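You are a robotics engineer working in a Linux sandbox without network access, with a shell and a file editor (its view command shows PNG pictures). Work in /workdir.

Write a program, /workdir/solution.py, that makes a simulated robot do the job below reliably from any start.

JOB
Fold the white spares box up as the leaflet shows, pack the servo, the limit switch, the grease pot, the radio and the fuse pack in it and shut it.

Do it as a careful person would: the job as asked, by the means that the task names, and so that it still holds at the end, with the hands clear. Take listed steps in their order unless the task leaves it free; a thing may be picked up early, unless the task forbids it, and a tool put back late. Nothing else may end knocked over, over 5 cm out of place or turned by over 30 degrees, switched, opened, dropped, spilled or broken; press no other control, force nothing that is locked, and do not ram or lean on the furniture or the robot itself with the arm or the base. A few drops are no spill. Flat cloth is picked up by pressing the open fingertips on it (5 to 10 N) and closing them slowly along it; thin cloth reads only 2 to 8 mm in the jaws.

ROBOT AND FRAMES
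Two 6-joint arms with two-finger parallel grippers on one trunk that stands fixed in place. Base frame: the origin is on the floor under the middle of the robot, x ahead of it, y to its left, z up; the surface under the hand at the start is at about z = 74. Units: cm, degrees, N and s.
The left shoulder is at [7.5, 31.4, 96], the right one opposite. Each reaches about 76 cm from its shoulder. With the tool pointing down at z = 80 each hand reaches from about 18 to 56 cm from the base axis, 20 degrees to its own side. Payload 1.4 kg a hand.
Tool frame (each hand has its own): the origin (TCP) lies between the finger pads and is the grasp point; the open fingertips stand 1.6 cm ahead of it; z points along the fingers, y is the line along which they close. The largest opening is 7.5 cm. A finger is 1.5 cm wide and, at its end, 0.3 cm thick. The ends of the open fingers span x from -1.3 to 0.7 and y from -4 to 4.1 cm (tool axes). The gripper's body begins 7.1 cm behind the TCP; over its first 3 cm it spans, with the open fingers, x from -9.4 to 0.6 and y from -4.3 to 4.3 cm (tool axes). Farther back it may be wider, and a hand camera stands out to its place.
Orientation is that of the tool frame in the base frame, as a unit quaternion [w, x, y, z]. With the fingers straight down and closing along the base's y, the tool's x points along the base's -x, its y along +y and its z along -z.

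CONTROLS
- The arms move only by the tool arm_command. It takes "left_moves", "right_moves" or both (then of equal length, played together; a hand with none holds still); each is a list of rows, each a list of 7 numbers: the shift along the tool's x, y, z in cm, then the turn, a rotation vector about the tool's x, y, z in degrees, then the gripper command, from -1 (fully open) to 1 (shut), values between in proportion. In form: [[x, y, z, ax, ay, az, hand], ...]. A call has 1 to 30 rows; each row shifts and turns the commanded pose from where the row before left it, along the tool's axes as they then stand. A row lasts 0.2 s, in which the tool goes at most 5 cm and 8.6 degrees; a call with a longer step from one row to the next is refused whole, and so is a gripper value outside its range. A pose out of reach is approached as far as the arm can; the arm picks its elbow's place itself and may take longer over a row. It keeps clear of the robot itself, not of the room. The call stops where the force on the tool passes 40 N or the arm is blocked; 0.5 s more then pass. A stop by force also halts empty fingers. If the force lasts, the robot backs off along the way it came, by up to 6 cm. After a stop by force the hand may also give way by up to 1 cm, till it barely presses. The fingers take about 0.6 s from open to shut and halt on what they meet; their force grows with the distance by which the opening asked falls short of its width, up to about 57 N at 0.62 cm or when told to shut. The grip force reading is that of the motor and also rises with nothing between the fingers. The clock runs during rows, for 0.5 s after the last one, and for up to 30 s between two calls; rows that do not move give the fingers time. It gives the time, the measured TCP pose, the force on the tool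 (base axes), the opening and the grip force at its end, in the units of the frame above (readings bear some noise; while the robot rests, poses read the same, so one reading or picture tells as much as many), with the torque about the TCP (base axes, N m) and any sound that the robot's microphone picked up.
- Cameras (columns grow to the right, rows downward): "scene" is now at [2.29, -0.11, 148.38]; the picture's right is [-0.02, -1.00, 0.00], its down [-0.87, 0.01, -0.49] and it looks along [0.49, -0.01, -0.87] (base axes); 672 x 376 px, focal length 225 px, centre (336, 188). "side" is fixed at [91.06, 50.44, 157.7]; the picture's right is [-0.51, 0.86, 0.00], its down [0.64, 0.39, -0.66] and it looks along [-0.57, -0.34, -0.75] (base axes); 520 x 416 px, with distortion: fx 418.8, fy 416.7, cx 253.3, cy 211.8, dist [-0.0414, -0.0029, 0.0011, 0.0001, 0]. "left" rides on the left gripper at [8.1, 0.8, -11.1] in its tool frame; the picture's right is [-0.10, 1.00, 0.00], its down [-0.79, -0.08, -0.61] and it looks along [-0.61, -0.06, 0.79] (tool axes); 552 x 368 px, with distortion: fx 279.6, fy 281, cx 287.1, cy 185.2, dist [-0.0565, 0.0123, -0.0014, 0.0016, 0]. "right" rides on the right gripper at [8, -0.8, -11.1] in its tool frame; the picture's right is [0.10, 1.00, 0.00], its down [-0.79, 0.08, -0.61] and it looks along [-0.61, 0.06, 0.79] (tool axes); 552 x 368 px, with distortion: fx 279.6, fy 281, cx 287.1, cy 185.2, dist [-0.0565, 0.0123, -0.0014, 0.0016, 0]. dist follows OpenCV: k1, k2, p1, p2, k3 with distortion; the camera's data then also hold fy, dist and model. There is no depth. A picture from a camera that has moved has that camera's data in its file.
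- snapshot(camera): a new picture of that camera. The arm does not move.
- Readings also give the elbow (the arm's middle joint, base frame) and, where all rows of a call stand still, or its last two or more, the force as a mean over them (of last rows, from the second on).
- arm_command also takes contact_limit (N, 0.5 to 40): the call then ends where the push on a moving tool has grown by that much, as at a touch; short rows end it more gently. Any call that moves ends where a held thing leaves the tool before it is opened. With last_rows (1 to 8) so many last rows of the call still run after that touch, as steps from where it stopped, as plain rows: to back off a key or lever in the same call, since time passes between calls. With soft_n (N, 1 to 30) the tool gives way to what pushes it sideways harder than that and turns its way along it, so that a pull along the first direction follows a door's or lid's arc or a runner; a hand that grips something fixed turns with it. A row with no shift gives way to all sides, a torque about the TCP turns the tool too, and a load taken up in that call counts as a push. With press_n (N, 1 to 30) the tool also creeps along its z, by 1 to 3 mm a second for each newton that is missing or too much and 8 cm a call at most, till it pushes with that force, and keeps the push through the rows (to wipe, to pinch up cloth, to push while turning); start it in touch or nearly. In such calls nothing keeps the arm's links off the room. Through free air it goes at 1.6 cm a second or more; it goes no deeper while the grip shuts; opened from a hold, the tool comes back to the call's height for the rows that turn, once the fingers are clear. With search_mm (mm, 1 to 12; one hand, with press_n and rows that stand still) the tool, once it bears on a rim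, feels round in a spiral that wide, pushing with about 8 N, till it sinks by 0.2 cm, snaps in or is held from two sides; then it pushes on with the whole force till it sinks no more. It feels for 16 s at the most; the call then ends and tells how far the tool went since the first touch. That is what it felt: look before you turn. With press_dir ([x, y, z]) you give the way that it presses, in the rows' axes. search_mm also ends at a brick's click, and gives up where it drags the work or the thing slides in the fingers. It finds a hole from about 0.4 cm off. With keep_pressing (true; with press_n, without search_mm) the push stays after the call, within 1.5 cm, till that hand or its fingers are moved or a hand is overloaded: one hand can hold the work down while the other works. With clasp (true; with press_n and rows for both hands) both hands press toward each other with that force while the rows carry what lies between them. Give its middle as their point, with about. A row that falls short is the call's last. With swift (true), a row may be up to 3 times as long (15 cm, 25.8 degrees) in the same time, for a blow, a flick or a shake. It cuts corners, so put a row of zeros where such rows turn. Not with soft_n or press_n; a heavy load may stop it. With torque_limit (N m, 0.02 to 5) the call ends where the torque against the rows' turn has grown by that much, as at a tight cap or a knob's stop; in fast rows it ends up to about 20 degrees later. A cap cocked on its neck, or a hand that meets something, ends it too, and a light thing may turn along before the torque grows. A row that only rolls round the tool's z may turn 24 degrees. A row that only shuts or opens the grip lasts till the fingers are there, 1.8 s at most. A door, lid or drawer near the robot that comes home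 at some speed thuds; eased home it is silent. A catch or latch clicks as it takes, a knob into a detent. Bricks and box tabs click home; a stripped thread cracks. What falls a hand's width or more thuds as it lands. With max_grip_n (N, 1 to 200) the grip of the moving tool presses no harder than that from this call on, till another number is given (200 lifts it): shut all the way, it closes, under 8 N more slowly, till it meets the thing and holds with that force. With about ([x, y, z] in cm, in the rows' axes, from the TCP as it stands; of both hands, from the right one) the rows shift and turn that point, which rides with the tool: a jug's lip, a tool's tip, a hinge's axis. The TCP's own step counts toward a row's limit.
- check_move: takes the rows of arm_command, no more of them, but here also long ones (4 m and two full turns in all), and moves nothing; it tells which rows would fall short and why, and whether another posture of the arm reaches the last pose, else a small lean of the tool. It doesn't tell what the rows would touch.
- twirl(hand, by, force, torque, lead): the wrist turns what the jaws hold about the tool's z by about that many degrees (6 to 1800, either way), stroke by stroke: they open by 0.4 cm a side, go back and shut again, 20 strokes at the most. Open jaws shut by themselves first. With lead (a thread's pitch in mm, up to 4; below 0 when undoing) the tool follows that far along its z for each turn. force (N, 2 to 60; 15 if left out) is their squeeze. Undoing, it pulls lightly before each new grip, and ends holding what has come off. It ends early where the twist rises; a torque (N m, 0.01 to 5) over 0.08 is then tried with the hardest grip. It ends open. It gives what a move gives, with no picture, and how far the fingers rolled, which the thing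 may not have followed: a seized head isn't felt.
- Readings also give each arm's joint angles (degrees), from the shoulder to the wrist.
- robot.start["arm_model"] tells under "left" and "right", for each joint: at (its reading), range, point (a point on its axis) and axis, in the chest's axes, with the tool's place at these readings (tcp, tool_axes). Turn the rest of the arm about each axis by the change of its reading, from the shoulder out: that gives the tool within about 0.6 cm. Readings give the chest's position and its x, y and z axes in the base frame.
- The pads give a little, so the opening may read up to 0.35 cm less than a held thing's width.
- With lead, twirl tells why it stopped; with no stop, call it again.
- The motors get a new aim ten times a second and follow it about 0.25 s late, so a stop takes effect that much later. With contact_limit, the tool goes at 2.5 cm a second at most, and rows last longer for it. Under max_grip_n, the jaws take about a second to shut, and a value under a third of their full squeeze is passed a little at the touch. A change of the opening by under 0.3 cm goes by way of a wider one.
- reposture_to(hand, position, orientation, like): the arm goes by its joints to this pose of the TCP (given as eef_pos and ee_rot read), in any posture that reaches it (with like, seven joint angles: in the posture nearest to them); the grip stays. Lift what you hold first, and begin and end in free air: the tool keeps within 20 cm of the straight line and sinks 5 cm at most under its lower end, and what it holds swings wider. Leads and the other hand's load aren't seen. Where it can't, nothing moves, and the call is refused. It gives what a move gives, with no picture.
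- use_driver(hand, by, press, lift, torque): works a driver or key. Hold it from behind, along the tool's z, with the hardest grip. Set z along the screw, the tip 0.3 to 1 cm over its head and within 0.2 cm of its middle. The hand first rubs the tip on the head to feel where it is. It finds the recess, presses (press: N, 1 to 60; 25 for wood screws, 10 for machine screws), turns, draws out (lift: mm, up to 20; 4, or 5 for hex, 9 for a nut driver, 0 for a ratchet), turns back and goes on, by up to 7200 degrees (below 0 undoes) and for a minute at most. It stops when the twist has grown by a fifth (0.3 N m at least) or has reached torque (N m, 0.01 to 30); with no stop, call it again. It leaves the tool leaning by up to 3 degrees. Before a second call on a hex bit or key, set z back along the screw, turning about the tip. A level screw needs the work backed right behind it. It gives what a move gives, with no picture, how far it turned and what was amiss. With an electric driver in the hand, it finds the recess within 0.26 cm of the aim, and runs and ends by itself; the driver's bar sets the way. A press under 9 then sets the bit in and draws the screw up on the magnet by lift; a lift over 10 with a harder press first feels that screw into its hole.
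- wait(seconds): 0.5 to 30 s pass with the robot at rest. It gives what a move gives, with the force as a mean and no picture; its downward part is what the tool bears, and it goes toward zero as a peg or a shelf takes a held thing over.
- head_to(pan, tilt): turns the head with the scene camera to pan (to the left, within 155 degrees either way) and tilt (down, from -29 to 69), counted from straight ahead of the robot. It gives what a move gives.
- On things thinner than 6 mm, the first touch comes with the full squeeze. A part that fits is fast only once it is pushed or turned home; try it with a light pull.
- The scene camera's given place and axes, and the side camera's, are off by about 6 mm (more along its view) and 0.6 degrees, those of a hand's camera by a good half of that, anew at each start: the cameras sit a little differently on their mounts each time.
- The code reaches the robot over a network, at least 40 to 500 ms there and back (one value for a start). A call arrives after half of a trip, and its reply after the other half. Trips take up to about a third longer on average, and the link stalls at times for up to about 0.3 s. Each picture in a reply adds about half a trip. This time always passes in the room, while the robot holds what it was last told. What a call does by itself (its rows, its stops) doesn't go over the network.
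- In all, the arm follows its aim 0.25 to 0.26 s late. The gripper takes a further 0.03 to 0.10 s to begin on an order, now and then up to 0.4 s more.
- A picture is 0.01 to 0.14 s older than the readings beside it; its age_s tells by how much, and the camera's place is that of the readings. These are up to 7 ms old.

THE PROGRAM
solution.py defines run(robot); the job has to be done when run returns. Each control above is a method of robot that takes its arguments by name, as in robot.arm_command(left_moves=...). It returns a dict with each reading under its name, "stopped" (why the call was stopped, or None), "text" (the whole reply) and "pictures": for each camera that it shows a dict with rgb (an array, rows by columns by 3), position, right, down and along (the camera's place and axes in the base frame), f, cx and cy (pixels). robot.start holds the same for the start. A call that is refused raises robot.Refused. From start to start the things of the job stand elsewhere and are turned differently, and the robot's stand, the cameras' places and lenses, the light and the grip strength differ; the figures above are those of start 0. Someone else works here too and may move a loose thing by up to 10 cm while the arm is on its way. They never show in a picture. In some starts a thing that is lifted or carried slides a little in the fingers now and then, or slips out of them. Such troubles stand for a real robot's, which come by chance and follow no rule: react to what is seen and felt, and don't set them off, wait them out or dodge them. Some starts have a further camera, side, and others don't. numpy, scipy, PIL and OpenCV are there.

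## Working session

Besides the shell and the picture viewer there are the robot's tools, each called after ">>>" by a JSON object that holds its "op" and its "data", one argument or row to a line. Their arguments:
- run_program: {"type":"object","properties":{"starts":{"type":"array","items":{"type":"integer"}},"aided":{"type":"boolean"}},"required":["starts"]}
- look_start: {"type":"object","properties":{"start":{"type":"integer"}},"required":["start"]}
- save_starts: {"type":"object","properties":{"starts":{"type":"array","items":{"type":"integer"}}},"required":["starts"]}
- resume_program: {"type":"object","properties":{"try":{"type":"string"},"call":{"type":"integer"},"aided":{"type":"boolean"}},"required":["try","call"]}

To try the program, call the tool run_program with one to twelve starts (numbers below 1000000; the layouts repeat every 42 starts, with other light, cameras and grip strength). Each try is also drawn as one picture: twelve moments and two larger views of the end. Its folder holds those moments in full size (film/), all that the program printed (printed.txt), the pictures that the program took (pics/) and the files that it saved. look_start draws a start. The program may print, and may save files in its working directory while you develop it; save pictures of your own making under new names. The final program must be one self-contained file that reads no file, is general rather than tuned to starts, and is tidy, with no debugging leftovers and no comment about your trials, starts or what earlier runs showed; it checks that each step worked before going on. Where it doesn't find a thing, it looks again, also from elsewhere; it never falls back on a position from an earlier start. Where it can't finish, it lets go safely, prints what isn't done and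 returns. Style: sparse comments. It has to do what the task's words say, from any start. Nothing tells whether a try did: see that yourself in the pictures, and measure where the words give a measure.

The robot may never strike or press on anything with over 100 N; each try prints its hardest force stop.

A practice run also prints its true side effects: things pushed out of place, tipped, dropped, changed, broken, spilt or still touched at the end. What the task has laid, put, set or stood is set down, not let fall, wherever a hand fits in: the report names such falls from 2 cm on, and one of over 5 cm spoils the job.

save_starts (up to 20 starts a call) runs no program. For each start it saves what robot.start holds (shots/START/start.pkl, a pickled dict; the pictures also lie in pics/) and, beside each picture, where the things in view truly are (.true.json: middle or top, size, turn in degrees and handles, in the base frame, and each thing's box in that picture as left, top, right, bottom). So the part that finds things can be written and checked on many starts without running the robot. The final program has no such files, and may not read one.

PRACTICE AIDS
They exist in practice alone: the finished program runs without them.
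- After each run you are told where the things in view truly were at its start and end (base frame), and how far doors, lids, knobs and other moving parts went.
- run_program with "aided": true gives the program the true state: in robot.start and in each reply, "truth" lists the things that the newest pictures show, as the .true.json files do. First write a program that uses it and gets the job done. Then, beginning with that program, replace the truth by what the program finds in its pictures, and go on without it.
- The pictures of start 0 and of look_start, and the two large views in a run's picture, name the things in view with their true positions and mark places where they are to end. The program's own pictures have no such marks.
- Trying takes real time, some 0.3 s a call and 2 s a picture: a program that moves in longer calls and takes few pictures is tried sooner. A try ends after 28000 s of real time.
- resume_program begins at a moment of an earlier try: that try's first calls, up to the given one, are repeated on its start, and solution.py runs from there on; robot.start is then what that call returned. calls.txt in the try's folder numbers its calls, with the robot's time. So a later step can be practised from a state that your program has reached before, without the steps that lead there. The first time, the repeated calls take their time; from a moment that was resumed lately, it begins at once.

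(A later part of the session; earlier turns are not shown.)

>>> {"op": "run_program", "data": {
  "starts": [46,53,54,57,61,62,66,67,75,76,77,81],
  "aided": true
}}

```text
start 46: the program ran to its end; ended at 1900 s after 1008 calls; force stops 0; side effects: none; picture: runs/079_start46/film.png
truly, at the start (base frame, cm): white spares box middle [45.7, 11.8, 74.1], turned -12.0 degrees; servo middle [37.8, -12.6, 75.0], turned -4.0 degrees; white spares box inside top [45.7, 12.0, 74.3], turned -12.0 degrees; limit switch middle [58.1, -15.7, 74.9], turned -176.0 degrees; grease pot middle [44.9, -14.2, 75.2], turned -95.0 degrees; radio middle [40.2, 50.7, 75.0], turned 61.0 degrees; fuse pack middle [66.1, 46.5, 75.1], turned -115.0 degrees; white spares box left front ear middle [32.3, 2.7, 74.1], turned to -0.0 degrees (shut 90.0, open 0.0); white spares box left back ear middle [37.2, 25.5, 74.1], turned to 0.0 degrees (shut 90.0, open 0.0); white spares box left side middle [34.8, 14.2, 74.1], turned to 0.0 degrees (shut 90.0, open 0.0); white spares box inner wall middle [42.1, -4.9, 74.1], turned to 0.0 degrees (shut 90.0, open 0.0); white spares box wall top middle [42.6, -2.3, 74.1], turned to -0.0 degrees (shut 90.0, open 0.0); white spares box front wall middle [43.2, 0.5, 74.1], turned to -0.0 degrees (shut 90.0, open 0.0); white spares box back wall middle [48.1, 23.2, 74.1], turned to -0.0 degrees (shut 90.0, open 0.0); white spares box left lid wing middle [40.6, 36.5, 74.1], turned to 0.0 degrees (shut 90.0, open 0.0); white spares box lid middle [50.4, 34.1, 74.1], turned to 0.0 degrees (shut 90.0, open 0.0)
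truly, at the end (base frame, cm): white spares box middle [40.3, 5.2, 74.1], turned 3.0 degrees; servo middle [36.3, 1.3, 75.3], turned 89.0 degrees; white spares box inside top [40.3, 5.4, 74.3], turned 3.0 degrees; limit switch middle [45.2, 1.2, 75.2], turned -87.0 degrees; grease pot middle [39.6, 7.5, 75.5], turned 176.0 degrees; radio middle [44.6, 7.5, 75.3], turned -87.0 degrees; fuse pack middle [35.0, 8.8, 75.4], turned -88.0 degrees; gear motor middle [43.0, -49.5, 75.9], turned -90.0 degrees; battery cell middle [43.5, -43.0, 75.7], turned -90.0 degrees; battery cell middle [43.5, -37.5, 75.7], turned -90.0 degrees; line sensor middle [44.0, -31.5, 75.8], turned -90.0 degrees; parts board middle [48.5, -41.5, 75.0], turned -90.0 degrees; rover wheel middle [54.0, -50.5, 77.6], turned -172.0 degrees; long spacer middle [55.0, -35.6, 76.3], turned -90.0 degrees; rover chassis middle [53.5, -66.0, 78.6], turned -90.0 degrees; long spacer middle [55.0, -31.4, 76.3], turned -90.0 degrees
truly, parts that move: white spares box left front ear turns from 90 (shut) to 0 (open) degrees: -0 at the start, -0.8 to 141.5 on the way, 89.6 at the end; white spares box left back ear turns from 90 (shut) to 0 (open) degrees: 0 at the start, -0.8 to 156.7 on the way, 89.3 at the end; white spares box left side turns from 90 (shut) to 0 (open) degrees: 0 at the start, 0 to 134.6 on the way, 89.1 at the end; white spares box inner wall turns from 90 (shut) to 0 (open) degrees: 0 at the start, 0 to 138.5 on the way, 94.1 at the end; white spares box wall top turns from 90 (shut) to 0 (open) degrees: -0 at the start, -8.6 to 87.4 on the way, 85 at the end; white spares box front wall turns from 90 (shut) to 0 (open) degrees: -0 at the start, -1.8 to 93.1 on the way, 89.4 at the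 end; white spares box back wall turns from 90 (shut) to 0 (open) degrees: -0 at the start, -7.1 to 90.5 on the way, 86.6 at the end; white spares box left lid wing turns from 90 (shut) to 0 (open) degrees: 0 at the start, 0 to 154.6 on the way, 91 at the end

start 53: the program ran to its end; ended at 1322 s after 723 calls; force stops 0; side effects: none; picture: runs/079_start53/film.png
truly, at the start (base frame, cm): white spares box middle [50.7, 5.8, 74.1], turned 16.0 degrees; servo middle [71.1, -10.8, 75.0], turned -27.0 degrees; white spares box inside top [50.7, 6.0, 74.3], turned 16.0 degrees; limit switch middle [61.6, -18.4, 74.9], turned -178.0 degrees; grease pot middle [68.4, -19.6, 75.2], turned -144.0 degrees; radio middle [47.7, 48.2, 75.0], turned 109.0 degrees; fuse pack middle [59.2, 56.4, 75.1], turned -46.0 degrees; battery cell middle [48.5, -43.0, 75.7], turned -90.0 degrees; gear motor middle [48.0, -49.5, 75.9], turned -90.0 degrees; white spares box left back ear middle [36.8, 13.8, 74.1], turned to 0.0 degrees (shut 90.0, open 0.0); white spares box left lid wing middle [34.6, 25.1, 74.1], turned to 0.0 degrees (shut 90.0, open 0.0); battery cell middle [48.5, -37.5, 75.7], turned -90.0 degrees; line sensor middle [49.0, -31.5, 75.8], turned -90.0 degrees; parts board middle [53.5, -41.5, 75.0], turned -90.0 degrees; white spares box lid middle [44.4, 27.6, 74.1], turned to -0.0 degrees (shut 90.0, open 0.0); white spares box left side middle [40.0, 2.7, 74.1], turned to 0.0 degrees (shut 90.0, open 0.0)
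truly, at the end (base frame, cm): white spares box middle [40.1, 2.8, 74.2], turned 2.0 degrees; servo middle [56.2, -5.6, 75.0], turned -26.0 degrees; white spares box inside top [40.1, 3.0, 74.3], turned 2.0 degrees; limit switch middle [61.6, -18.4, 74.9], turned -178.0 degrees; grease pot middle [68.4, -19.6, 75.2], turned -144.0 degrees; radio middle [47.7, 48.2, 75.0], turned 109.0 degrees; fuse pack middle [59.2, 56.4, 75.1], turned -46.0 degrees; white spares box lid flap middle [39.2, 34.8, 76.1], turned to 71.6 degrees (shut 90.0, open 0.0); gear motor middle [48.0, -49.5, 75.9], turned -90.0 degrees; white spares box left lid wing middle [31.4, 25.6, 76.1], turned to 95.0 degrees (shut 90.0, open 0.0); battery cell middle [48.5, -43.0, 75.7], turned -90.0 degrees; battery cell middle [48.5, -37.5, 75.7], turned -90.0 degrees; line sensor middle [49.0, -31.5, 75.8], turned -90.0 degrees; white spares box lid middle [39.4, 25.5, 74.1], turned to 0.0 degrees (shut 90.0, open 0.0); parts board middle [53.5, -41.5, 75.0], turned -90.0 degrees; white spares box right lid wing middle [47.5, 26.1, 76.1], turned to 94.6 degrees (shut 90.0, open 0.0)
truly, parts that move: white spares box left back ear turns from 90 (shut) to 0 (open) degrees: 0 at the start, -2.3 to 157.4 on the way, 90.3 at the end; white spares box left lid wing turns from 90 (shut) to 0 (open) degrees: 0 at the start, 0 to 160.8 on the way, 95 at the end; white spares box lid turns from 90 (shut) to 0 (open) degrees: -0 at the start, -0.5 to 4.4 on the way, 0 at the end; white spares box left side turns from 90 (shut) to 0 (open) degrees: 0 at the start, 0 to 135.5 on the way, 89.4 at the end; white spares box lid flap turns from 90 (shut) to 0 (open) degrees: 0 at the start, 0 to 123.9 on the way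, 71.6 at the end; white spares box right lid wing turns from 90 (shut) to 0 (open) degrees: 0 at the start, 0 to 159.6 on the way, 94.6 at the end; white spares box back wall turns from 90 (shut) to 0 (open) degrees: -0 at the start, -5.6 to 6 on the way, -0.1 at the end; white spares box right back ear turns from 90 (shut) to 0 (open) degrees: 0 at the start, 0 to 152.4 on the way, 87.5 at the end

start 54: the program ran to its end; ended at 1648 s after 944 calls; force stops 0; side effects: none; picture: runs/079_start54/film.png
truly, at the start (base frame, cm): white spares box middle [49.3, -11.6, 74.1], turned -6.0 degrees; servo middle [36.6, -36.2, 75.0], turned -65.0 degrees; white spares box inside top [49.4, -11.4, 74.3], turned -6.0 degrees; limit switch middle [47.7, -38.8, 74.9], turned -93.0 degrees; grease pot middle [53.9, -39.6, 75.2], turned 90.0 degrees; radio middle [33.4, 24.6, 75.0], turned 140.0 degrees; fuse pack middle [58.5, 31.8, 75.1], turned 79.0 degrees; battery cell middle [38.5, -57.5, 75.7], turned -90.0 degrees; battery cell middle [38.5, -63.0, 75.7], turned -90.0 degrees; line sensor middle [39.0, -51.5, 75.8], turned -90.0 degrees; gear motor middle [38.0, -69.5, 75.9], turned -90.0 degrees; parts board middle [43.5, -61.5, 75.0], turned -90.0 degrees; white spares box left back ear middle [39.4, 1.1, 74.1], turned to 0.0 degrees (shut 90.0, open 0.0); long spacer middle [50.0, -59.8, 76.3], turned -90.0 degrees; long spacer middle [50.0, -55.6, 76.3], turned -90.0 degrees; white spares box left lid wing middle [41.6, 12.4, 74.1], turned to 0.0 degrees (shut 90.0, open 0.0)
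truly, at the end (base frame, cm): white spares box middle [38.9, -19.1, 74.1], turned 0.0 degrees; servo middle [43.2, -23.3, 75.3], turned 86.0 degrees; white spares box inside top [38.9, -19.0, 74.3], turned 0.0 degrees; limit switch middle [34.4, -23.1, 75.2], turned -1.0 degrees; grease pot middle [39.0, -19.4, 75.5], turned -180.0 degrees; radio middle [34.3, -15.4, 75.3], turned 89.0 degrees; fuse pack middle [44.3, -14.1, 75.4], turned 0.0 degrees; line sensor middle [39.0, -51.5, 75.8], turned -90.0 degrees; battery cell middle [38.5, -57.5, 75.7], turned -90.0 degrees; battery cell middle [38.5, -63.0, 75.7], turned -90.0 degrees; white spares box left front ear middle [33.0, -27.9, 76.7], turned to 89.6 degrees (shut 90.0, open 0.0); white spares box wall top middle [38.8, -28.0, 79.1], turned to 87.2 degrees (shut 90.0, open 0.0); white spares box front wall middle [38.8, -28.3, 76.6], turned to 89.4 degrees (shut 90.0, open 0.0); white spares box inner wall middle [38.8, -27.6, 76.7], turned to 92.0 degrees (shut 90.0, open 0.0); parts board middle [43.5, -61.5, 75.0], turned -90.0 degrees; gear motor middle [38.0, -69.5, 75.9], turned -90.0 degrees
truly, parts that move: white spares box left back ear turns from 90 (shut) to 0 (open) degrees: 0 at the start, 0 to 157.4 on the way, 89.3 at the end; white spares box left lid wing turns from 90 (shut) to 0 (open) degrees: 0 at the start, -0.6 to 155.3 on the way, 91.7 at the end; white spares box lid flap turns from 90 (shut) to 0 (open) degrees: 0 at the start, 0 to 124 on the way, 70.3 at the end; white spares box lid turns from 90 (shut) to 0 (open) degrees: 0 at the start, -0.1 to 1.8 on the way, -0 at the end; white spares box right lid wing turns from 90 (shut) to 0 (open) degrees: 0 at the start, 0 to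 157.6 on the way, 92.8 at the end; white spares box back wall turns from 90 (shut) to 0 (open) degrees: -0 at the start, -1.5 to 3.8 on the way, 0 at the end; white spares box right back ear turns from 90 (shut) to 0 (open) degrees: 0 at the start, -0.1 to 149.2 on the way, 84.7 at the end; white spares box right side turns from 90 (shut) to 0 (open) degrees: 0 at the start, 0 to 133 on the way, 89 at the end

start 57: the program ran to its end; ended at 1958 s after 1093 calls; force stops 1, the hardest at 40 N; side effects: none; picture: runs/079_start57/film.png
truly, at the start (base frame, cm): white spares box middle [53.1, 5.9, 74.1], turned 12.0 degrees; servo middle [38.7, -22.8, 75.0], turned 33.0 degrees; white spares box inside top [53.0, 6.0, 74.3], turned 12.0 degrees; limit switch middle [51.3, -23.1, 74.9], turned -156.0 degrees; grease pot middle [40.0, -14.6, 75.2], turned -11.0 degrees; radio middle [35.6, 46.0, 75.0], turned -161.0 degrees; fuse pack middle [56.0, 46.0, 75.1], turned -174.0 degrees; white spares box left front ear middle [44.6, -7.9, 74.1], turned to -0.0 degrees (shut 90.0, open 0.0); white spares box left side middle [42.2, 3.6, 74.1], turned to 0.0 degrees (shut 90.0, open 0.0); white spares box left back ear middle [39.9, 15.0, 74.1], turned to 0.0 degrees (shut 90.0, open 0.0); white spares box left lid wing middle [38.5, 26.4, 74.1], turned to 0.0 degrees (shut 90.0, open 0.0); white spares box front wall middle [55.4, -5.5, 74.1], turned to -0.0 degrees (shut 90.0, open 0.0); white spares box wall top middle [56.0, -8.2, 74.1], turned to -0.0 degrees (shut 90.0, open 0.0); white spares box inner wall middle [56.6, -10.9, 74.1], turned to 0.0 degrees (shut 90.0, open 0.0); white spares box back wall middle [50.7, 17.3,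 74.1], turned to -0.0 degrees (shut 90.0, open 0.0); white spares box lid middle [48.4, 28.1, 74.1], turned to 0.0 degrees (shut 90.0, open 0.0)
truly, at the end (base frame, cm): white spares box middle [38.7, -5.0, 74.1], turned -1.0 degrees; servo middle [34.1, -9.0, 75.3], turned 89.0 degrees; white spares box inside top [38.7, -4.9, 74.3], turned -1.0 degrees; limit switch middle [43.2, -9.1, 75.2], turned -1.0 degrees; grease pot middle [39.6, -5.0, 75.5], turned -121.0 degrees; radio middle [36.0, 0.5, 75.3], turned 180.0 degrees; fuse pack middle [43.5, -1.3, 75.4], turned 90.0 degrees; battery cell middle [43.5, -48.0, 75.7], turned -90.0 degrees; gear motor middle [43.0, -54.5, 75.9], turned -90.0 degrees; battery cell middle [43.5, -42.5, 75.7], turned -90.0 degrees; line sensor middle [44.0, -36.5, 75.8], turned -90.0 degrees; parts board middle [48.5, -46.5, 75.0], turned -90.0 degrees; rover wheel middle [54.0, -55.5, 77.6], turned -172.0 degrees; long spacer middle [55.0, -49.0, 76.3], turned -90.0 degrees; long spacer middle [55.0, -44.8, 76.3], turned -90.0 degrees; long spacer middle [55.0, -40.6, 76.3], turned -90.0 degrees
truly, parts that move: white spares box left front ear turns from 90 (shut) to 0 (open) degrees: -0 at the start, -0 to 141.7 on the way, 89.6 at the end; white spares box left side turns from 90 (shut) to 0 (open) degrees: 0 at the start, 0 to 130.4 on the way, 88.9 at the end; white spares box left back ear turns from 90 (shut) to 0 (open) degrees: 0 at the start, -0.3 to 156.7 on the way, 89.3 at the end; white spares box left lid wing turns from 90 (shut) to 0 (open) degrees: 0 at the start, 0 to 156.4 on the way, 92.2 at the end; white spares box front wall turns from 90 (shut) to 0 (open) degrees: -0 at the start, -0.2 to 93.1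 on the way, 89.4 at the end; white spares box wall top turns from 90 (shut) to 0 (open) degrees: -0 at the start, -1.8 to 87.2 on the way, 84.7 at the end; white spares box inner wall turns from 90 (shut) to 0 (open) degrees: 0 at the start, 0 to 138.5 on the way, 94.5 at the end; white spares box back wall turns from 90 (shut) to 0 (open) degrees: -0 at the start, -7.3 to 90.5 on the way, 86.6 at the end

start 61: the program ran to its end; ended at 1663 s after 939 calls; force stops 1, the hardest at 40 N; side effects: none; picture: runs/079_start61/film.png
truly, at the start (base frame, cm): white spares box middle [47.0, 9.5, 74.1], turned -1.0 degrees; servo middle [36.1, -19.3, 75.0], turned 0.0 degrees; white spares box inside top [47.0, 9.7, 74.3], turned -1.0 degrees; limit switch middle [58.5, -13.5, 74.9], turned 25.0 degrees; grease pot middle [35.8, -11.4, 75.2], turned 160.0 degrees; radio middle [32.3, 56.2, 75.0], turned 52.0 degrees; fuse pack middle [32.1, 42.3, 75.1], turned 21.0 degrees; battery cell middle [38.5, -43.0, 75.7], turned -90.0 degrees; battery cell middle [38.5, -37.5, 75.7], turned -90.0 degrees; gear motor middle [38.0, -49.5, 75.9], turned -90.0 degrees; line sensor middle [39.0, -31.5, 75.8], turned -90.0 degrees; parts board middle [43.5, -41.5, 75.0], turned -90.0 degrees; white spares box left back ear middle [36.1, 21.3, 74.1], turned to 0.0 degrees (shut 90.0, open 0.0); rover wheel middle [49.0, -50.5, 77.6], turned -172.0 degrees; long spacer middle [50.0, -39.8, 76.3], turned -90.0 degrees; long spacer middle [50.0, -44.0, 76.3], turned -90.0 degrees
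truly, at the end (base frame, cm): white spares box middle [35.6, -4.1, 74.1], turned -12.0 degrees; servo middle [30.6, -8.0, 75.3], turned 167.0 degrees; white spares box inside top [35.6, -3.9, 74.3], turned -12.0 degrees; limit switch middle [38.7, -10.2, 75.2], turned 167.0 degrees; grease pot middle [20.6, -2.8, 5.8], turned 173.0 degrees; radio middle [32.3, 56.2, 75.0], turned 52.0 degrees; fuse pack middle [31.9, 42.3, 75.1], turned 21.0 degrees; gear motor middle [38.0, -49.5, 75.9], turned -90.0 degrees; battery cell middle [38.5, -43.0, 75.7], turned -90.0 degrees; battery cell middle [38.5, -37.5, 75.7], turned -90.0 degrees; parts board middle [43.5, -41.5, 75.0], turned -90.0 degrees; line sensor middle [39.0, -31.5, 75.8], turned -90.0 degrees; rover wheel middle [49.0, -50.5, 77.6], turned -172.0 degrees; white spares box lid flap middle [42.2, 28.3, 75.3], turned to 33.2 degrees (shut 90.0, open 0.0); long spacer middle [50.0, -39.8, 76.3], turned -90.0 degrees; white spares box left lid wing middle [32.3, 20.1, 76.1], turned to 93.8 degrees (shut 90.0, open 0.0)
truly, parts that move: white spares box left back ear turns from 90 (shut) to 0 (open) degrees: 0 at the start, -0.2 to 157.2 on the way, 89.3 at the end; white spares box left lid wing turns from 90 (shut) to 0 (open) degrees: 0 at the start, 0 to 158.4 on the way, 93.8 at the end; white spares box lid flap turns from 90 (shut) to 0 (open) degrees: 0 at the start, 0 to 67.3 on the way, 33.2 at the end; white spares box back wall turns from 90 (shut) to 0 (open) degrees: -0 at the start, -6.4 to 6.6 on the way, 0 at the end; white spares box left side turns from 90 (shut) to 0 (open) degrees: 0 at the start, 0 to 133.3 on the way, 89 at the end; white spares box right side turns from 90 (shut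) to 0 (open) degrees: 0 at the start, 0 to 132.7 on the way, 91.4 at the end; white spares box right back ear turns from 90 (shut) to 0 (open) degrees: 0 at the start, -0.2 to 156.6 on the way, 88.9 at the end; white spares box front wall turns from 90 (shut) to 0 (open) degrees: -0 at the start, -0.3 to 92.8 on the way, 89.4 at the end

start 62: the program ran to its end; ended at 1761 s after 919 calls; force stops 0; side effects: none; picture: runs/079_start62/film.png
truly, at the start (base frame, cm): white spares box middle [41.8, -7.2, 74.1], turned 32.0 degrees; servo middle [33.6, -29.7, 75.0], turned -17.0 degrees; white spares box inside top [41.7, -7.0, 74.3], turned 32.0 degrees; limit switch middle [41.3, -33.2, 74.9], turned 16.0 degrees; grease pot middle [58.7, -32.5, 75.2], turned -110.0 degrees; radio middle [44.9, 24.6, 75.0], turned 119.0 degrees; fuse pack middle [35.8, 35.5, 75.1], turned -77.0 degrees; white spares box left lid wing middle [20.9, 6.8, 74.1], turned to 0.0 degrees (shut 90.0, open 0.0); white spares box lid middle [29.6, 12.0, 74.1], turned to 0.0 degrees (shut 90.0, open 0.0); white spares box left back ear middle [26.2, -3.4, 74.1], turned to 0.0 degrees (shut 90.0, open 0.0); white spares box back wall middle [35.5, 2.6, 74.1], turned to -0.0 degrees (shut 90.0, open 0.0); white spares box left front ear middle [38.7, -23.1, 74.1], turned to -0.0 degrees (shut 90.0, open 0.0); white spares box left side middle [32.4, -13.2, 74.1], turned to 0.0 degrees (shut 90.0, open 0.0); white spares box lid flap middle [23.9, 21.0, 74.1], turned to 0.0 degrees (shut 90.0, open 0.0); white spares box right lid wing middle [37.9, 17.7, 74.1], turned to 0.0 degrees (shut 90.0, open 0.0); white spares box right back ear middle [44.9, 8.5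, 74.1], turned to 0.0 degrees (shut 90.0, open 0.0)
truly, at the end (base frame, cm): white spares box middle [38.0, -12.2, 74.1], turned 6.0 degrees; servo middle [33.8, -16.9, 75.3], turned 97.0 degrees; white spares box inside top [38.0, -12.1, 74.3], turned 6.0 degrees; limit switch middle [43.1, -17.3, 75.2], turned -174.0 degrees; grease pot middle [38.7, -12.7, 75.5], turned -150.0 degrees; radio middle [34.2, -7.3, 75.3], turned -175.0 degrees; fuse pack middle [42.3, -7.5, 75.4], turned 96.0 degrees; line sensor middle [39.0, -51.5, 75.8], turned -90.0 degrees; battery cell middle [38.5, -57.5, 75.7], turned -90.0 degrees; battery cell middle [38.5, -63.0, 75.7], turned -90.0 degrees; long spacer middle [50.0, -51.4, 76.3], turned -90.0 degrees; parts board middle [43.5, -61.5, 75.0], turned -90.0 degrees; long spacer middle [50.0, -55.6, 76.3], turned -90.0 degrees; gear motor middle [38.0, -69.5, 75.9], turned -90.0 degrees; white spares box left front ear middle [33.2, -21.6, 76.6], turned to 89.6 degrees (shut 90.0, open 0.0); white spares box wall top middle [38.9, -21.0, 79.1], turned to 87.2 degrees (shut 90.0, open 0.0)
truly, parts that move: white spares box left lid wing turns from 90 (shut) to 0 (open) degrees: 0 at the start, -0.7 to 160 on the way, 92.3 at the end; white spares box lid turns from 90 (shut) to 0 (open) degrees: 0 at the start, -1.3 to 92.4 on the way, 92.4 at the end; white spares box left back ear turns from 90 (shut) to 0 (open) degrees: 0 at the start, -0.2 to 156.7 on the way, 89.6 at the end; white spares box back wall turns from 90 (shut) to 0 (open) degrees: -0 at the start, -6.7 to 90.5 on the way, 87.5 at the end; white spares box left front ear turns from 90 (shut) to 0 (open) degrees: -0 at the start, -0.2 to 141.9 on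 the way, 89.6 at the end; white spares box left side turns from 90 (shut) to 0 (open) degrees: 0 at the start, 0 to 129.5 on the way, 89.2 at the end; white spares box lid flap turns from 90 (shut) to 0 (open) degrees: 0 at the start, 0 to 122.7 on the way, 87.2 at the end; white spares box right lid wing turns from 90 (shut) to 0 (open) degrees: 0 at the start, 0 to 160.1 on the way, 94.1 at the end

start 66: the program ran to its end; ended at 2107 s after 963 calls; force stops 1, the hardest at 40 N; side effects: none; picture: runs/079_start66/film.png
truly, at the start (base frame, cm): white spares box middle [46.1, 6.3, 74.1], turned -25.0 degrees; servo middle [32.6, -18.0, 75.0], turned -75.0 degrees; white spares box inside top [46.2, 6.5, 74.3], turned -25.0 degrees; limit switch middle [58.7, -23.8, 74.9], turned 101.0 degrees; grease pot middle [43.0, -22.0, 75.2], turned 132.0 degrees; radio middle [34.8, 42.5, 75.0], turned -151.0 degrees; fuse pack middle [51.3, 54.5, 75.1], turned -63.0 degrees; battery cell middle [38.5, -42.5, 75.7], turned -90.0 degrees; white spares box left back ear middle [41.0, 21.6, 74.1], turned to 0.0 degrees (shut 90.0, open 0.0); white spares box left side middle [36.1, 11.1, 74.1], turned to 0.0 degrees (shut 90.0, open 0.0); battery cell middle [38.5, -48.0, 75.7], turned -90.0 degrees; line sensor middle [39.0, -36.5, 75.8], turned -90.0 degrees; gear motor middle [38.0, -54.5, 75.9], turned -90.0 degrees; parts board middle [43.5, -46.5, 75.0], turned -90.0 degrees; white spares box back wall middle [51.1, 16.9, 74.1], turned to -0.0 degrees (shut 90.0, open 0.0); white spares box left lid wing middle [46.9, 31.5, 74.1], turned to 0.0 degrees (shut 90.0, open 0.0)
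truly, at the end (base frame, cm): white spares box middle [38.5, -1.3, 74.1], turned -7.0 degrees; servo middle [33.8, -4.9, 75.3], turned -96.0 degrees; white spares box inside top [38.5, -1.1, 74.3], turned -7.0 degrees; limit switch middle [42.4, -6.4, 75.2], turned 173.0 degrees; grease pot middle [38.4, -0.8, 75.5], turned 54.0 degrees; radio middle [43.7, 1.1, 75.3], turned 83.0 degrees; fuse pack middle [34.1, 3.5, 75.4], turned 84.0 degrees; battery cell middle [38.5, -48.0, 75.7], turned -90.0 degrees; battery cell middle [38.5, -42.5, 75.7], turned -90.0 degrees; gear motor middle [38.0, -54.5, 75.9], turned -90.0 degrees; line sensor middle [39.0, -36.5, 75.8], turned -90.0 degrees; parts board middle [43.5, -46.5, 75.0], turned -90.0 degrees; rover wheel middle [49.0, -55.5, 77.6], turned -172.0 degrees; long spacer middle [50.0, -49.0, 76.3], turned -90.0 degrees; long spacer middle [50.0, -44.8, 76.3], turned -90.0 degrees; long spacer middle [50.0, -40.6, 76.3], turned -90.0 degrees
truly, parts that move: white spares box left back ear turns from 90 (shut) to 0 (open) degrees: 0 at the start, 0 to 157.2 on the way, 90.2 at the end; white spares box left side turns from 90 (shut) to 0 (open) degrees: 0 at the start, 0 to 130.4 on the way, 89.2 at the end; white spares box back wall turns from 90 (shut) to 0 (open) degrees: -0 at the start, -1.4 to 90.6 on the way, 88.4 at the end; white spares box left lid wing turns from 90 (shut) to 0 (open) degrees: 0 at the start, 0 to 158.4 on the way, 94.3 at the end; white spares box lid turns from 90 (shut) to 0 (open) degrees: 0 at the start, -1.4 to 80.3 on the way, 80.3 at the end; white spares box right back ear turns from 90 (shut) to 0 (open) degrees: 0 at the start, 0 to 157.2 on the way, 90.2 at the end;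 white spares box right side turns from 90 (shut) to 0 (open) degrees: 0 at the start, 0 to 133.6 on the way, 89.2 at the end; white spares box right lid wing turns from 90 (shut) to 0 (open) degrees: 0 at the start, 0 to 157.6 on the way, 93.6 at the end

start 67: the program ran to its end; ended at 1706 s after 858 calls; force stops 0; side effects: none; picture: runs/079_start67/film.png
truly, at the start (base frame, cm): white spares box middle [36.0, 10.3, 74.1], turned -14.0 degrees; servo middle [28.4, -16.4, 75.0], turned -35.0 degrees; white spares box inside top [36.0, 10.5, 74.3], turned -14.0 degrees; limit switch middle [39.2, -17.7, 74.9], turned 60.0 degrees; grease pot middle [54.8, -19.7, 75.2], turned -80.0 degrees; radio middle [27.1, 40.2, 75.0], turned -45.0 degrees; fuse pack middle [52.4, 53.0, 75.1], turned -167.0 degrees; white spares box inner wall middle [31.8, -6.4, 74.1], turned to 0.0 degrees (shut 90.0, open 0.0); white spares box wall top middle [32.5, -3.7, 74.1], turned to -0.0 degrees (shut 90.0, open 0.0); white spares box front wall middle [33.2, -1.0, 74.1], turned to -0.0 degrees (shut 90.0, open 0.0); white spares box left front ear middle [22.4, 1.6, 74.1], turned to -0.0 degrees (shut 90.0, open 0.0); white spares box right front ear middle [43.9, -3.8, 74.1], turned to -0.0 degrees (shut 90.0, open 0.0); white spares box left side middle [25.2, 13.0, 74.1], turned to 0.0 degrees (shut 90.0, open 0.0); white spares box left back ear middle [28.0, 24.2, 74.1], turned to 0.0 degrees (shut 90.0, open 0.0); white spares box back wall middle [38.8, 21.6, 74.1], turned to -0.0 degrees (shut 90.0, open 0.0); white spares box left lid wing middle [31.7, 35.1, 74.1], turned to 0.0 degrees (shut 90.0, open 0.0)
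truly, at the end (base frame, cm): white spares box middle [33.3, 0.5, 74.1], turned -4.0 degrees; servo middle [28.9, -3.0, 75.3], turned 85.0 degrees; white spares box inside top [33.3, 0.7, 74.3], turned -4.0 degrees; limit switch middle [37.5, -4.9, 75.2], turned 174.0 degrees; grease pot middle [34.5, 0.6, 75.5], turned 49.0 degrees; radio middle [36.8, 5.2, 75.3], turned -5.0 degrees; fuse pack middle [29.0, 5.4, 75.4], turned 87.0 degrees; battery cell middle [33.5, -48.0, 75.7], turned -90.0 degrees; battery cell middle [33.5, -42.5, 75.7], turned -90.0 degrees; gear motor middle [33.0, -54.5, 75.9], turned -90.0 degrees; line sensor middle [34.0, -36.5, 75.8], turned -90.0 degrees; parts board middle [38.5, -46.5, 75.0], turned -90.0 degrees; rover wheel middle [44.0, -55.5, 77.6], turned -172.0 degrees; long spacer middle [45.0, -49.0, 76.3], turned -90.0 degrees; long spacer middle [45.0, -44.8, 76.3], turned -90.0 degrees; long spacer middle [45.0, -40.6, 76.3], turned -90.0 degrees
truly, parts that move: white spares box inner wall turns from 90 (shut) to 0 (open) degrees: 0 at the start, 0 to 126.1 on the way, 91.7 at the end; white spares box wall top turns from 90 (shut) to 0 (open) degrees: -0 at the start, -1.3 to 89.9 on the way, 87.5 at the end; white spares box front wall turns from 90 (shut) to 0 (open) degrees: -0 at the start, -0.4 to 92.7 on the way, 89.4 at the end; white spares box left front ear turns from 90 (shut) to 0 (open) degrees: -0 at the start, -0 to 140.2 on the way, 89.6 at the end; white spares box right front ear turns from 90 (shut) to 0 (open) degrees: -0 at the start, -0 to 141.7 on the way, 89.6 at the end; white spares box left side turns from 90 (shut) to 0 (open) degrees: 0 at the start, 0 to 129.3 on the way, 89.2 at the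 end; white spares box left back ear turns from 90 (shut) to 0 (open) degrees: 0 at the start, 0 to 157 on the way, 89.6 at the end; white spares box back wall turns from 90 (shut) to 0 (open) degrees: -0 at the start, -5.4 to 90.5 on the way, 87.6 at the end

start 75: the program ran to its end; ended at 1767 s after 918 calls; force stops 0; side effects: none; picture: runs/079_start75/film.png
truly, at the start (base frame, cm): white spares box middle [50.3, 18.9, 74.1], turned -179.0 degrees; servo middle [44.4, -21.8, 75.0], turned 23.0 degrees; white spares box inside top [50.3, 18.7, 74.3], turned -179.0 degrees; limit switch middle [53.3, -21.8, 74.9], turned 143.0 degrees; grease pot middle [63.9, -18.4, 75.2], turned -21.0 degrees; radio middle [59.9, 51.3, 75.0], turned -21.0 degrees; fuse pack middle [68.7, 41.5, 75.1], turned -70.0 degrees; white spares box right front ear middle [38.9, 30.3, 74.1], turned to -0.0 degrees (shut 90.0, open 0.0); white spares box right lid wing middle [40.8, -4.4, 74.1], turned to 0.0 degrees (shut 90.0, open 0.0); white spares box right side middle [39.2, 18.6, 74.1], turned to 0.0 degrees (shut 90.0, open 0.0); white spares box front wall middle [50.0, 30.5, 74.1], turned to -0.0 degrees (shut 90.0, open 0.0); white spares box wall top middle [50.0, 33.3, 74.1], turned to -0.0 degrees (shut 90.0, open 0.0); white spares box inner wall middle [49.9, 36.0, 74.1], turned to 0.0 degrees (shut 90.0, open 0.0); white spares box right back ear middle [39.5, 7.0, 74.1], turned to 0.0 degrees (shut 90.0, open 0.0); white spares box lid middle [50.9, -3.9, 74.1], turned to 0.0 degrees (shut 90.0, open 0.0); white spares box lid flap middle [51.1, -14.5, 74.1], turned to 0.0 degrees (shut 90.0, open 0.0)
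truly, at the end (base frame, cm): white spares box middle [44.4, 18.3, 74.1], turned 176.0 degrees; servo middle [39.7, 15.1, 75.3], turned 85.0 degrees; white spares box inside top [44.4, 18.1, 74.3], turned 176.0 degrees; limit switch middle [48.4, 14.1, 75.2], turned -97.0 degrees; grease pot middle [44.9, 21.9, 75.5], turned -9.0 degrees; radio middle [46.6, 44.1, 75.0], turned -24.0 degrees; fuse pack middle [68.7, 41.5, 75.1], turned -70.0 degrees; battery cell middle [43.5, -48.0, 75.7], turned -90.0 degrees; gear motor middle [43.0, -54.5, 75.9], turned -90.0 degrees; battery cell middle [43.5, -42.5, 75.7], turned -90.0 degrees; line sensor middle [44.0, -36.5, 75.8], turned -90.0 degrees; parts board middle [48.5, -46.5, 75.0], turned -90.0 degrees; white spares box wall top middle [45.0, 27.1, 79.1], turned to 86.0 degrees (shut 90.0, open 0.0); rover wheel middle [54.0, -55.5, 77.6], turned -172.0 degrees; white spares box front wall middle [45.1, 27.4, 76.6], turned to 89.4 degrees (shut 90.0, open 0.0); white spares box inner wall middle [45.0, 26.7, 76.7], turned to 93.1 degrees (shut 90.0, open 0.0)
truly, parts that move: white spares box right front ear turns from 90 (shut) to 0 (open) degrees: -0 at the start, -0 to 141.6 on the way, 89.6 at the end; white spares box right lid wing turns from 90 (shut) to 0 (open) degrees: 0 at the start, 0 to 161 on the way, 95.4 at the end; white spares box right side turns from 90 (shut) to 0 (open) degrees: 0 at the start, 0 to 130.8 on the way, 89.6 at the end; white spares box front wall turns from 90 (shut) to 0 (open) degrees: -0 at the start, -0.2 to 92.7 on the way, 89.4 at the end; white spares box wall top turns from 90 (shut) to 0 (open) degrees: -0 at the start, -1.2 to 88.2 on the way, 86 at the end; white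 spares box inner wall turns from 90 (shut) to 0 (open) degrees: 0 at the start, -0.3 to 134.7 on the way, 93.1 at the end; white spares box right back ear turns from 90 (shut) to 0 (open) degrees: 0 at the start, 0 to 156.7 on the way, 89.8 at the end; white spares box lid turns from 90 (shut) to 0 (open) degrees: 0 at the start, -0.2 to 2.1 on the way, -0 at the end

start 76: the program ran to its end; ended at 2339 s after 1096 calls; force stops 0; side effects: none; picture: runs/079_start76/film.png
truly, at the start (base frame, cm): white spares box middle [49.1, -8.2, 74.1], turned 11.0 degrees; servo middle [72.7, -32.9, 75.0], turned 20.0 degrees; white spares box inside top [49.0, -8.1, 74.3], turned 11.0 degrees; limit switch middle [59.5, -32.3, 74.9], turned -137.0 degrees; grease pot middle [44.5, -32.1, 75.2], turned 157.0 degrees; radio middle [55.5, 36.5, 75.0], turned 19.0 degrees; fuse pack middle [64.6, 32.7, 75.1], turned 8.0 degrees; battery cell middle [48.5, -58.0, 75.7], turned -90.0 degrees; battery cell middle [48.5, -52.5, 75.7], turned -90.0 degrees; gear motor middle [48.0, -64.5, 75.9], turned -90.0 degrees; line sensor middle [49.0, -46.5, 75.8], turned -90.0 degrees; parts board middle [53.5, -56.5, 75.0], turned -90.0 degrees; white spares box lid flap middle [42.8, 24.5, 74.1], turned to 0.0 degrees (shut 90.0, open 0.0); rover wheel middle [59.0, -65.5, 77.6], turned -172.0 degrees; long spacer middle [60.0, -54.8, 76.3], turned -90.0 degrees; long spacer middle [60.0, -59.0, 76.3], turned -90.0 degrees
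truly, at the end (base frame, cm): white spares box middle [46.8, -6.9, 74.1], turned 15.0 degrees; servo middle [43.7, -12.2, 75.3], turned 104.0 degrees; white spares box inside top [46.7, -6.8, 74.3], turned 15.0 degrees; limit switch middle [52.6, -9.9, 75.2], turned -76.0 degrees; grease pot middle [47.0, -6.1, 75.5], turned -158.0 degrees; radio middle [41.5, -6.3, 75.3], turned -72.0 degrees; fuse pack middle [50.5, -2.6, 75.4], turned -75.0 degrees; line sensor middle [49.0, -46.5, 75.8], turned -90.0 degrees; battery cell middle [48.5, -52.5, 75.7], turned -90.0 degrees; battery cell middle [48.5, -58.0, 75.7], turned -90.0 degrees; gear motor middle [48.0, -64.5, 75.9], turned -90.0 degrees; parts board middle [53.5, -56.5, 75.0], turned -90.0 degrees; long spacer middle [60.0, -46.4, 76.3], turned -90.0 degrees; long spacer middle [60.0, -50.6, 76.3], turned -90.0 degrees; white spares box left front ear middle [43.5, -16.9, 76.6], turned to 89.6 degrees (shut 90.0, open 0.0); long spacer middle [60.0, -54.8, 76.3], turned -90.0 degrees
truly, parts that move: white spares box lid flap turns from 90 (shut) to 0 (open) degrees: 0 at the start, 0 to 120.8 on the way, 86.4 at the end; white spares box left front ear turns from 90 (shut) to 0 (open) degrees: -0 at the start, -0.2 to 140.9 on the way, 89.6 at the end; white spares box lid turns from 90 (shut) to 0 (open) degrees: 0 at the start, -1.4 to 93.5 on the way, 93.5 at the end; white spares box right lid wing turns from 90 (shut) to 0 (open) degrees: 0 at the start, 0 to 162.9 on the way, 96.5 at the end; white spares box left lid wing turns from 90 (shut) to 0 (open) degrees: 0 at the start, -0.5 to 162.7 on the way, 92.7 at the end; white spares box back wall turns from 90 (shut) to 0 (open) degrees: -0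 at the start, -1 to 90.5 on the way, 88 at the end; white spares box right back ear turns from 90 (shut) to 0 (open) degrees: 0 at the start, -1.3 to 151.6 on the way, 90.1 at the end; white spares box left back ear turns from 90 (shut) to 0 (open) degrees: 0 at the start, 0 to 158.4 on the way, 89.4 at the end

start 77: the program ran to its end; ended at 1602 s after 927 calls; force stops 1, the hardest at 40 N; side effects: none; picture: runs/079_start77/film.png
truly, at the start (base frame, cm): white spares box middle [45.3, 12.4, 74.1], turned -17.0 degrees; servo middle [34.2, -10.8, 75.0], turned 172.0 degrees; white spares box inside top [45.4, 12.6, 74.3], turned -17.0 degrees; limit switch middle [38.2, -17.8, 74.9], turned 168.0 degrees; grease pot middle [55.9, -12.8, 75.2], turned 138.0 degrees; radio middle [35.9, 57.4, 75.0], turned 2.0 degrees; fuse pack middle [64.0, 52.0, 75.1], turned -67.0 degrees; white spares box left front ear middle [31.3, 4.3, 74.1], turned to -0.0 degrees (shut 90.0, open 0.0); white spares box inner wall middle [40.4, -4.0, 74.1], turned to 0.0 degrees (shut 90.0, open 0.0); white spares box wall top middle [41.2, -1.4, 74.1], turned to -0.0 degrees (shut 90.0, open 0.0); white spares box front wall middle [42.0, 1.3, 74.1], turned to -0.0 degrees (shut 90.0, open 0.0); white spares box left side middle [34.7, 15.6, 74.1], turned to 0.0 degrees (shut 90.0, open 0.0); white spares box right front ear middle [52.6, -2.0, 74.1], turned to -0.0 degrees (shut 90.0, open 0.0); white spares box left lid wing middle [42.2, 37.4, 74.1], turned to 0.0 degrees (shut 90.0, open 0.0); white spares box left back ear middle [38.0, 26.7, 74.1], turned to 0.0 degrees (shut 90.0, open 0.0); white spares box right side middle [56.0, 9.2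, 74.1], turned to 0.0 degrees (shut 90.0, open 0.0)
truly, at the end (base frame, cm): white spares box middle [37.8, 5.4, 74.1], turned -5.0 degrees; servo middle [33.2, 1.8, 75.3], turned -97.0 degrees; white spares box inside top [37.8, 5.6, 74.3], turned -5.0 degrees; limit switch middle [41.4, -0.1, 75.2], turned 175.0 degrees; grease pot middle [38.2, 5.4, 75.5], turned 90.0 degrees; radio middle [43.0, 8.5, 75.3], turned 86.0 degrees; fuse pack middle [34.8, 11.1, 75.4], turned 175.0 degrees; gear motor middle [38.0, -49.5, 75.9], turned -90.0 degrees; battery cell middle [38.5, -43.0, 75.7], turned -90.0 degrees; battery cell middle [38.5, -37.5, 75.7], turned -90.0 degrees; parts board middle [43.5, -41.5, 75.0], turned -90.0 degrees; line sensor middle [39.0, -31.5, 75.8], turned -90.0 degrees; rover wheel middle [49.0, -50.5, 77.6], turned -172.0 degrees; long spacer middle [50.0, -35.6, 76.3], turned -90.0 degrees; rover chassis middle [48.5, -66.0, 78.6], turned -90.0 degrees; long spacer middle [50.0, -31.4, 76.3], turned -90.0 degrees
truly, parts that move: white spares box left front ear turns from 90 (shut) to 0 (open) degrees: -0 at the start, -0 to 141.5 on the way, 89.6 at the end; white spares box inner wall turns from 90 (shut) to 0 (open) degrees: 0 at the start, 0 to 124.3 on the way, 91.4 at the end; white spares box wall top turns from 90 (shut) to 0 (open) degrees: -0 at the start, -0.7 to 90.4 on the way, 87.7 at the end; white spares box front wall turns from 90 (shut) to 0 (open) degrees: -0 at the start, -0.3 to 91.9 on the way, 89.4 at the end; white spares box left side turns from 90 (shut) to 0 (open) degrees: 0 at the start, 0 to 131.9 on the way, 89.2 at the end; white spares box right front ear turns from 90 (shut) to 0 (open) degrees: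 -0 at the start, -0 to 141.9 on the way, 89.6 at the end; white spares box left lid wing turns from 90 (shut) to 0 (open) degrees: 0 at the start, 0 to 158.8 on the way, 90.9 at the end; white spares box left back ear turns from 90 (shut) to 0 (open) degrees: 0 at the start, -0.1 to 157.5 on the way, 89.4 at the end

start 81: the program ran to its end; ended at 1726 s after 929 calls; force stops 1, the hardest at 40 N; side effects: none; picture: runs/079_start81/film.png
truly, at the start (base frame, cm): white spares box middle [45.5, 4.5, 74.1], turned -20.0 degrees; servo middle [49.1, -23.4, 75.0], turned 117.0 degrees; white spares box inside top [45.5, 4.6, 74.3], turned -20.0 degrees; limit switch middle [40.7, -19.0, 74.9], turned 152.0 degrees; grease pot middle [73.3, -16.0, 75.2], turned 152.0 degrees; radio middle [56.4, 45.4, 75.0], turned -35.0 degrees; fuse pack middle [37.8, 50.0, 75.1], turned 30.0 degrees; white spares box left back ear middle [39.0, 19.2, 74.1], turned to 0.0 degrees (shut 90.0, open 0.0); white spares box left lid wing middle [43.9, 29.6, 74.1], turned to 0.0 degrees (shut 90.0, open 0.0); white spares box back wall middle [49.5, 15.4, 74.1], turned to -0.0 degrees (shut 90.0, open 0.0); white spares box left side middle [35.0, 8.3, 74.1], turned to 0.0 degrees (shut 90.0, open 0.0); white spares box lid middle [53.3, 25.8, 74.1], turned to 0.0 degrees (shut 90.0, open 0.0); battery cell middle [43.5, -42.5, 75.7], turned -90.0 degrees; battery cell middle [43.5, -48.0, 75.7], turned -90.0 degrees; line sensor middle [44.0, -36.5, 75.8], turned -90.0 degrees; gear motor middle [43.0, -54.5, 75.9], turned -90.0 degrees
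truly, at the end (base frame, cm): white spares box middle [42.9, 1.8, 74.1], turned -7.0 degrees; servo middle [37.8, -1.6, 75.3], turned -8.0 degrees; white spares box inside top [42.9, 1.9, 74.3], turned -7.0 degrees; limit switch middle [46.9, -3.8, 75.2], turned 174.0 degrees; grease pot middle [43.6, 1.9, 75.5], turned 173.0 degrees; radio middle [42.0, 6.8, 75.3], turned -9.0 degrees; fuse pack middle [48.7, 5.7, 75.4], turned -98.0 degrees; battery cell middle [43.5, -48.0, 75.7], turned -90.0 degrees; gear motor middle [43.0, -54.5, 75.9], turned -90.0 degrees; battery cell middle [43.5, -42.5, 75.7], turned -90.0 degrees; line sensor middle [44.0, -36.5, 75.8], turned -90.0 degrees; parts board middle [48.5, -46.5, 75.0], turned -90.0 degrees; rover wheel middle [54.0, -55.5, 77.6], turned -172.0 degrees; long spacer middle [55.0, -49.0, 76.3], turned -90.0 degrees; long spacer middle [55.0, -44.8, 76.3], turned -90.0 degrees; long spacer middle [55.0, -40.6, 76.3], turned -90.0 degrees
truly, parts that move: white spares box left back ear turns from 90 (shut) to 0 (open) degrees: 0 at the start, 0 to 157.2 on the way, 89.8 at the end; white spares box left lid wing turns from 90 (shut) to 0 (open) degrees: 0 at the start, 0 to 157.1 on the way, 89.8 at the end; white spares box back wall turns from 90 (shut) to 0 (open) degrees: -0 at the start, -3.3 to 90.5 on the way, 87.5 at the end; white spares box left side turns from 90 (shut) to 0 (open) degrees: 0 at the start, 0 to 131.2 on the way, 89.1 at the end; white spares box lid turns from 90 (shut) to 0 (open) degrees: 0 at the start, -1.4 to 93.3 on the way, 93.3 at the end; white spares box lid flap turns from 90 (shut) to 0 (open) degrees: 0 at the start, 0 to 120.7 on the way, 86.4 at the end; white spares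 box right lid wing turns from 90 (shut) to 0 (open) degrees: 0 at the start, 0 to 155.6 on the way, 91.5 at the end; white spares box right back ear turns from 90 (shut) to 0 (open) degrees: 0 at the start, -1.4 to 152.1 on the way, 89.6 at the end
```

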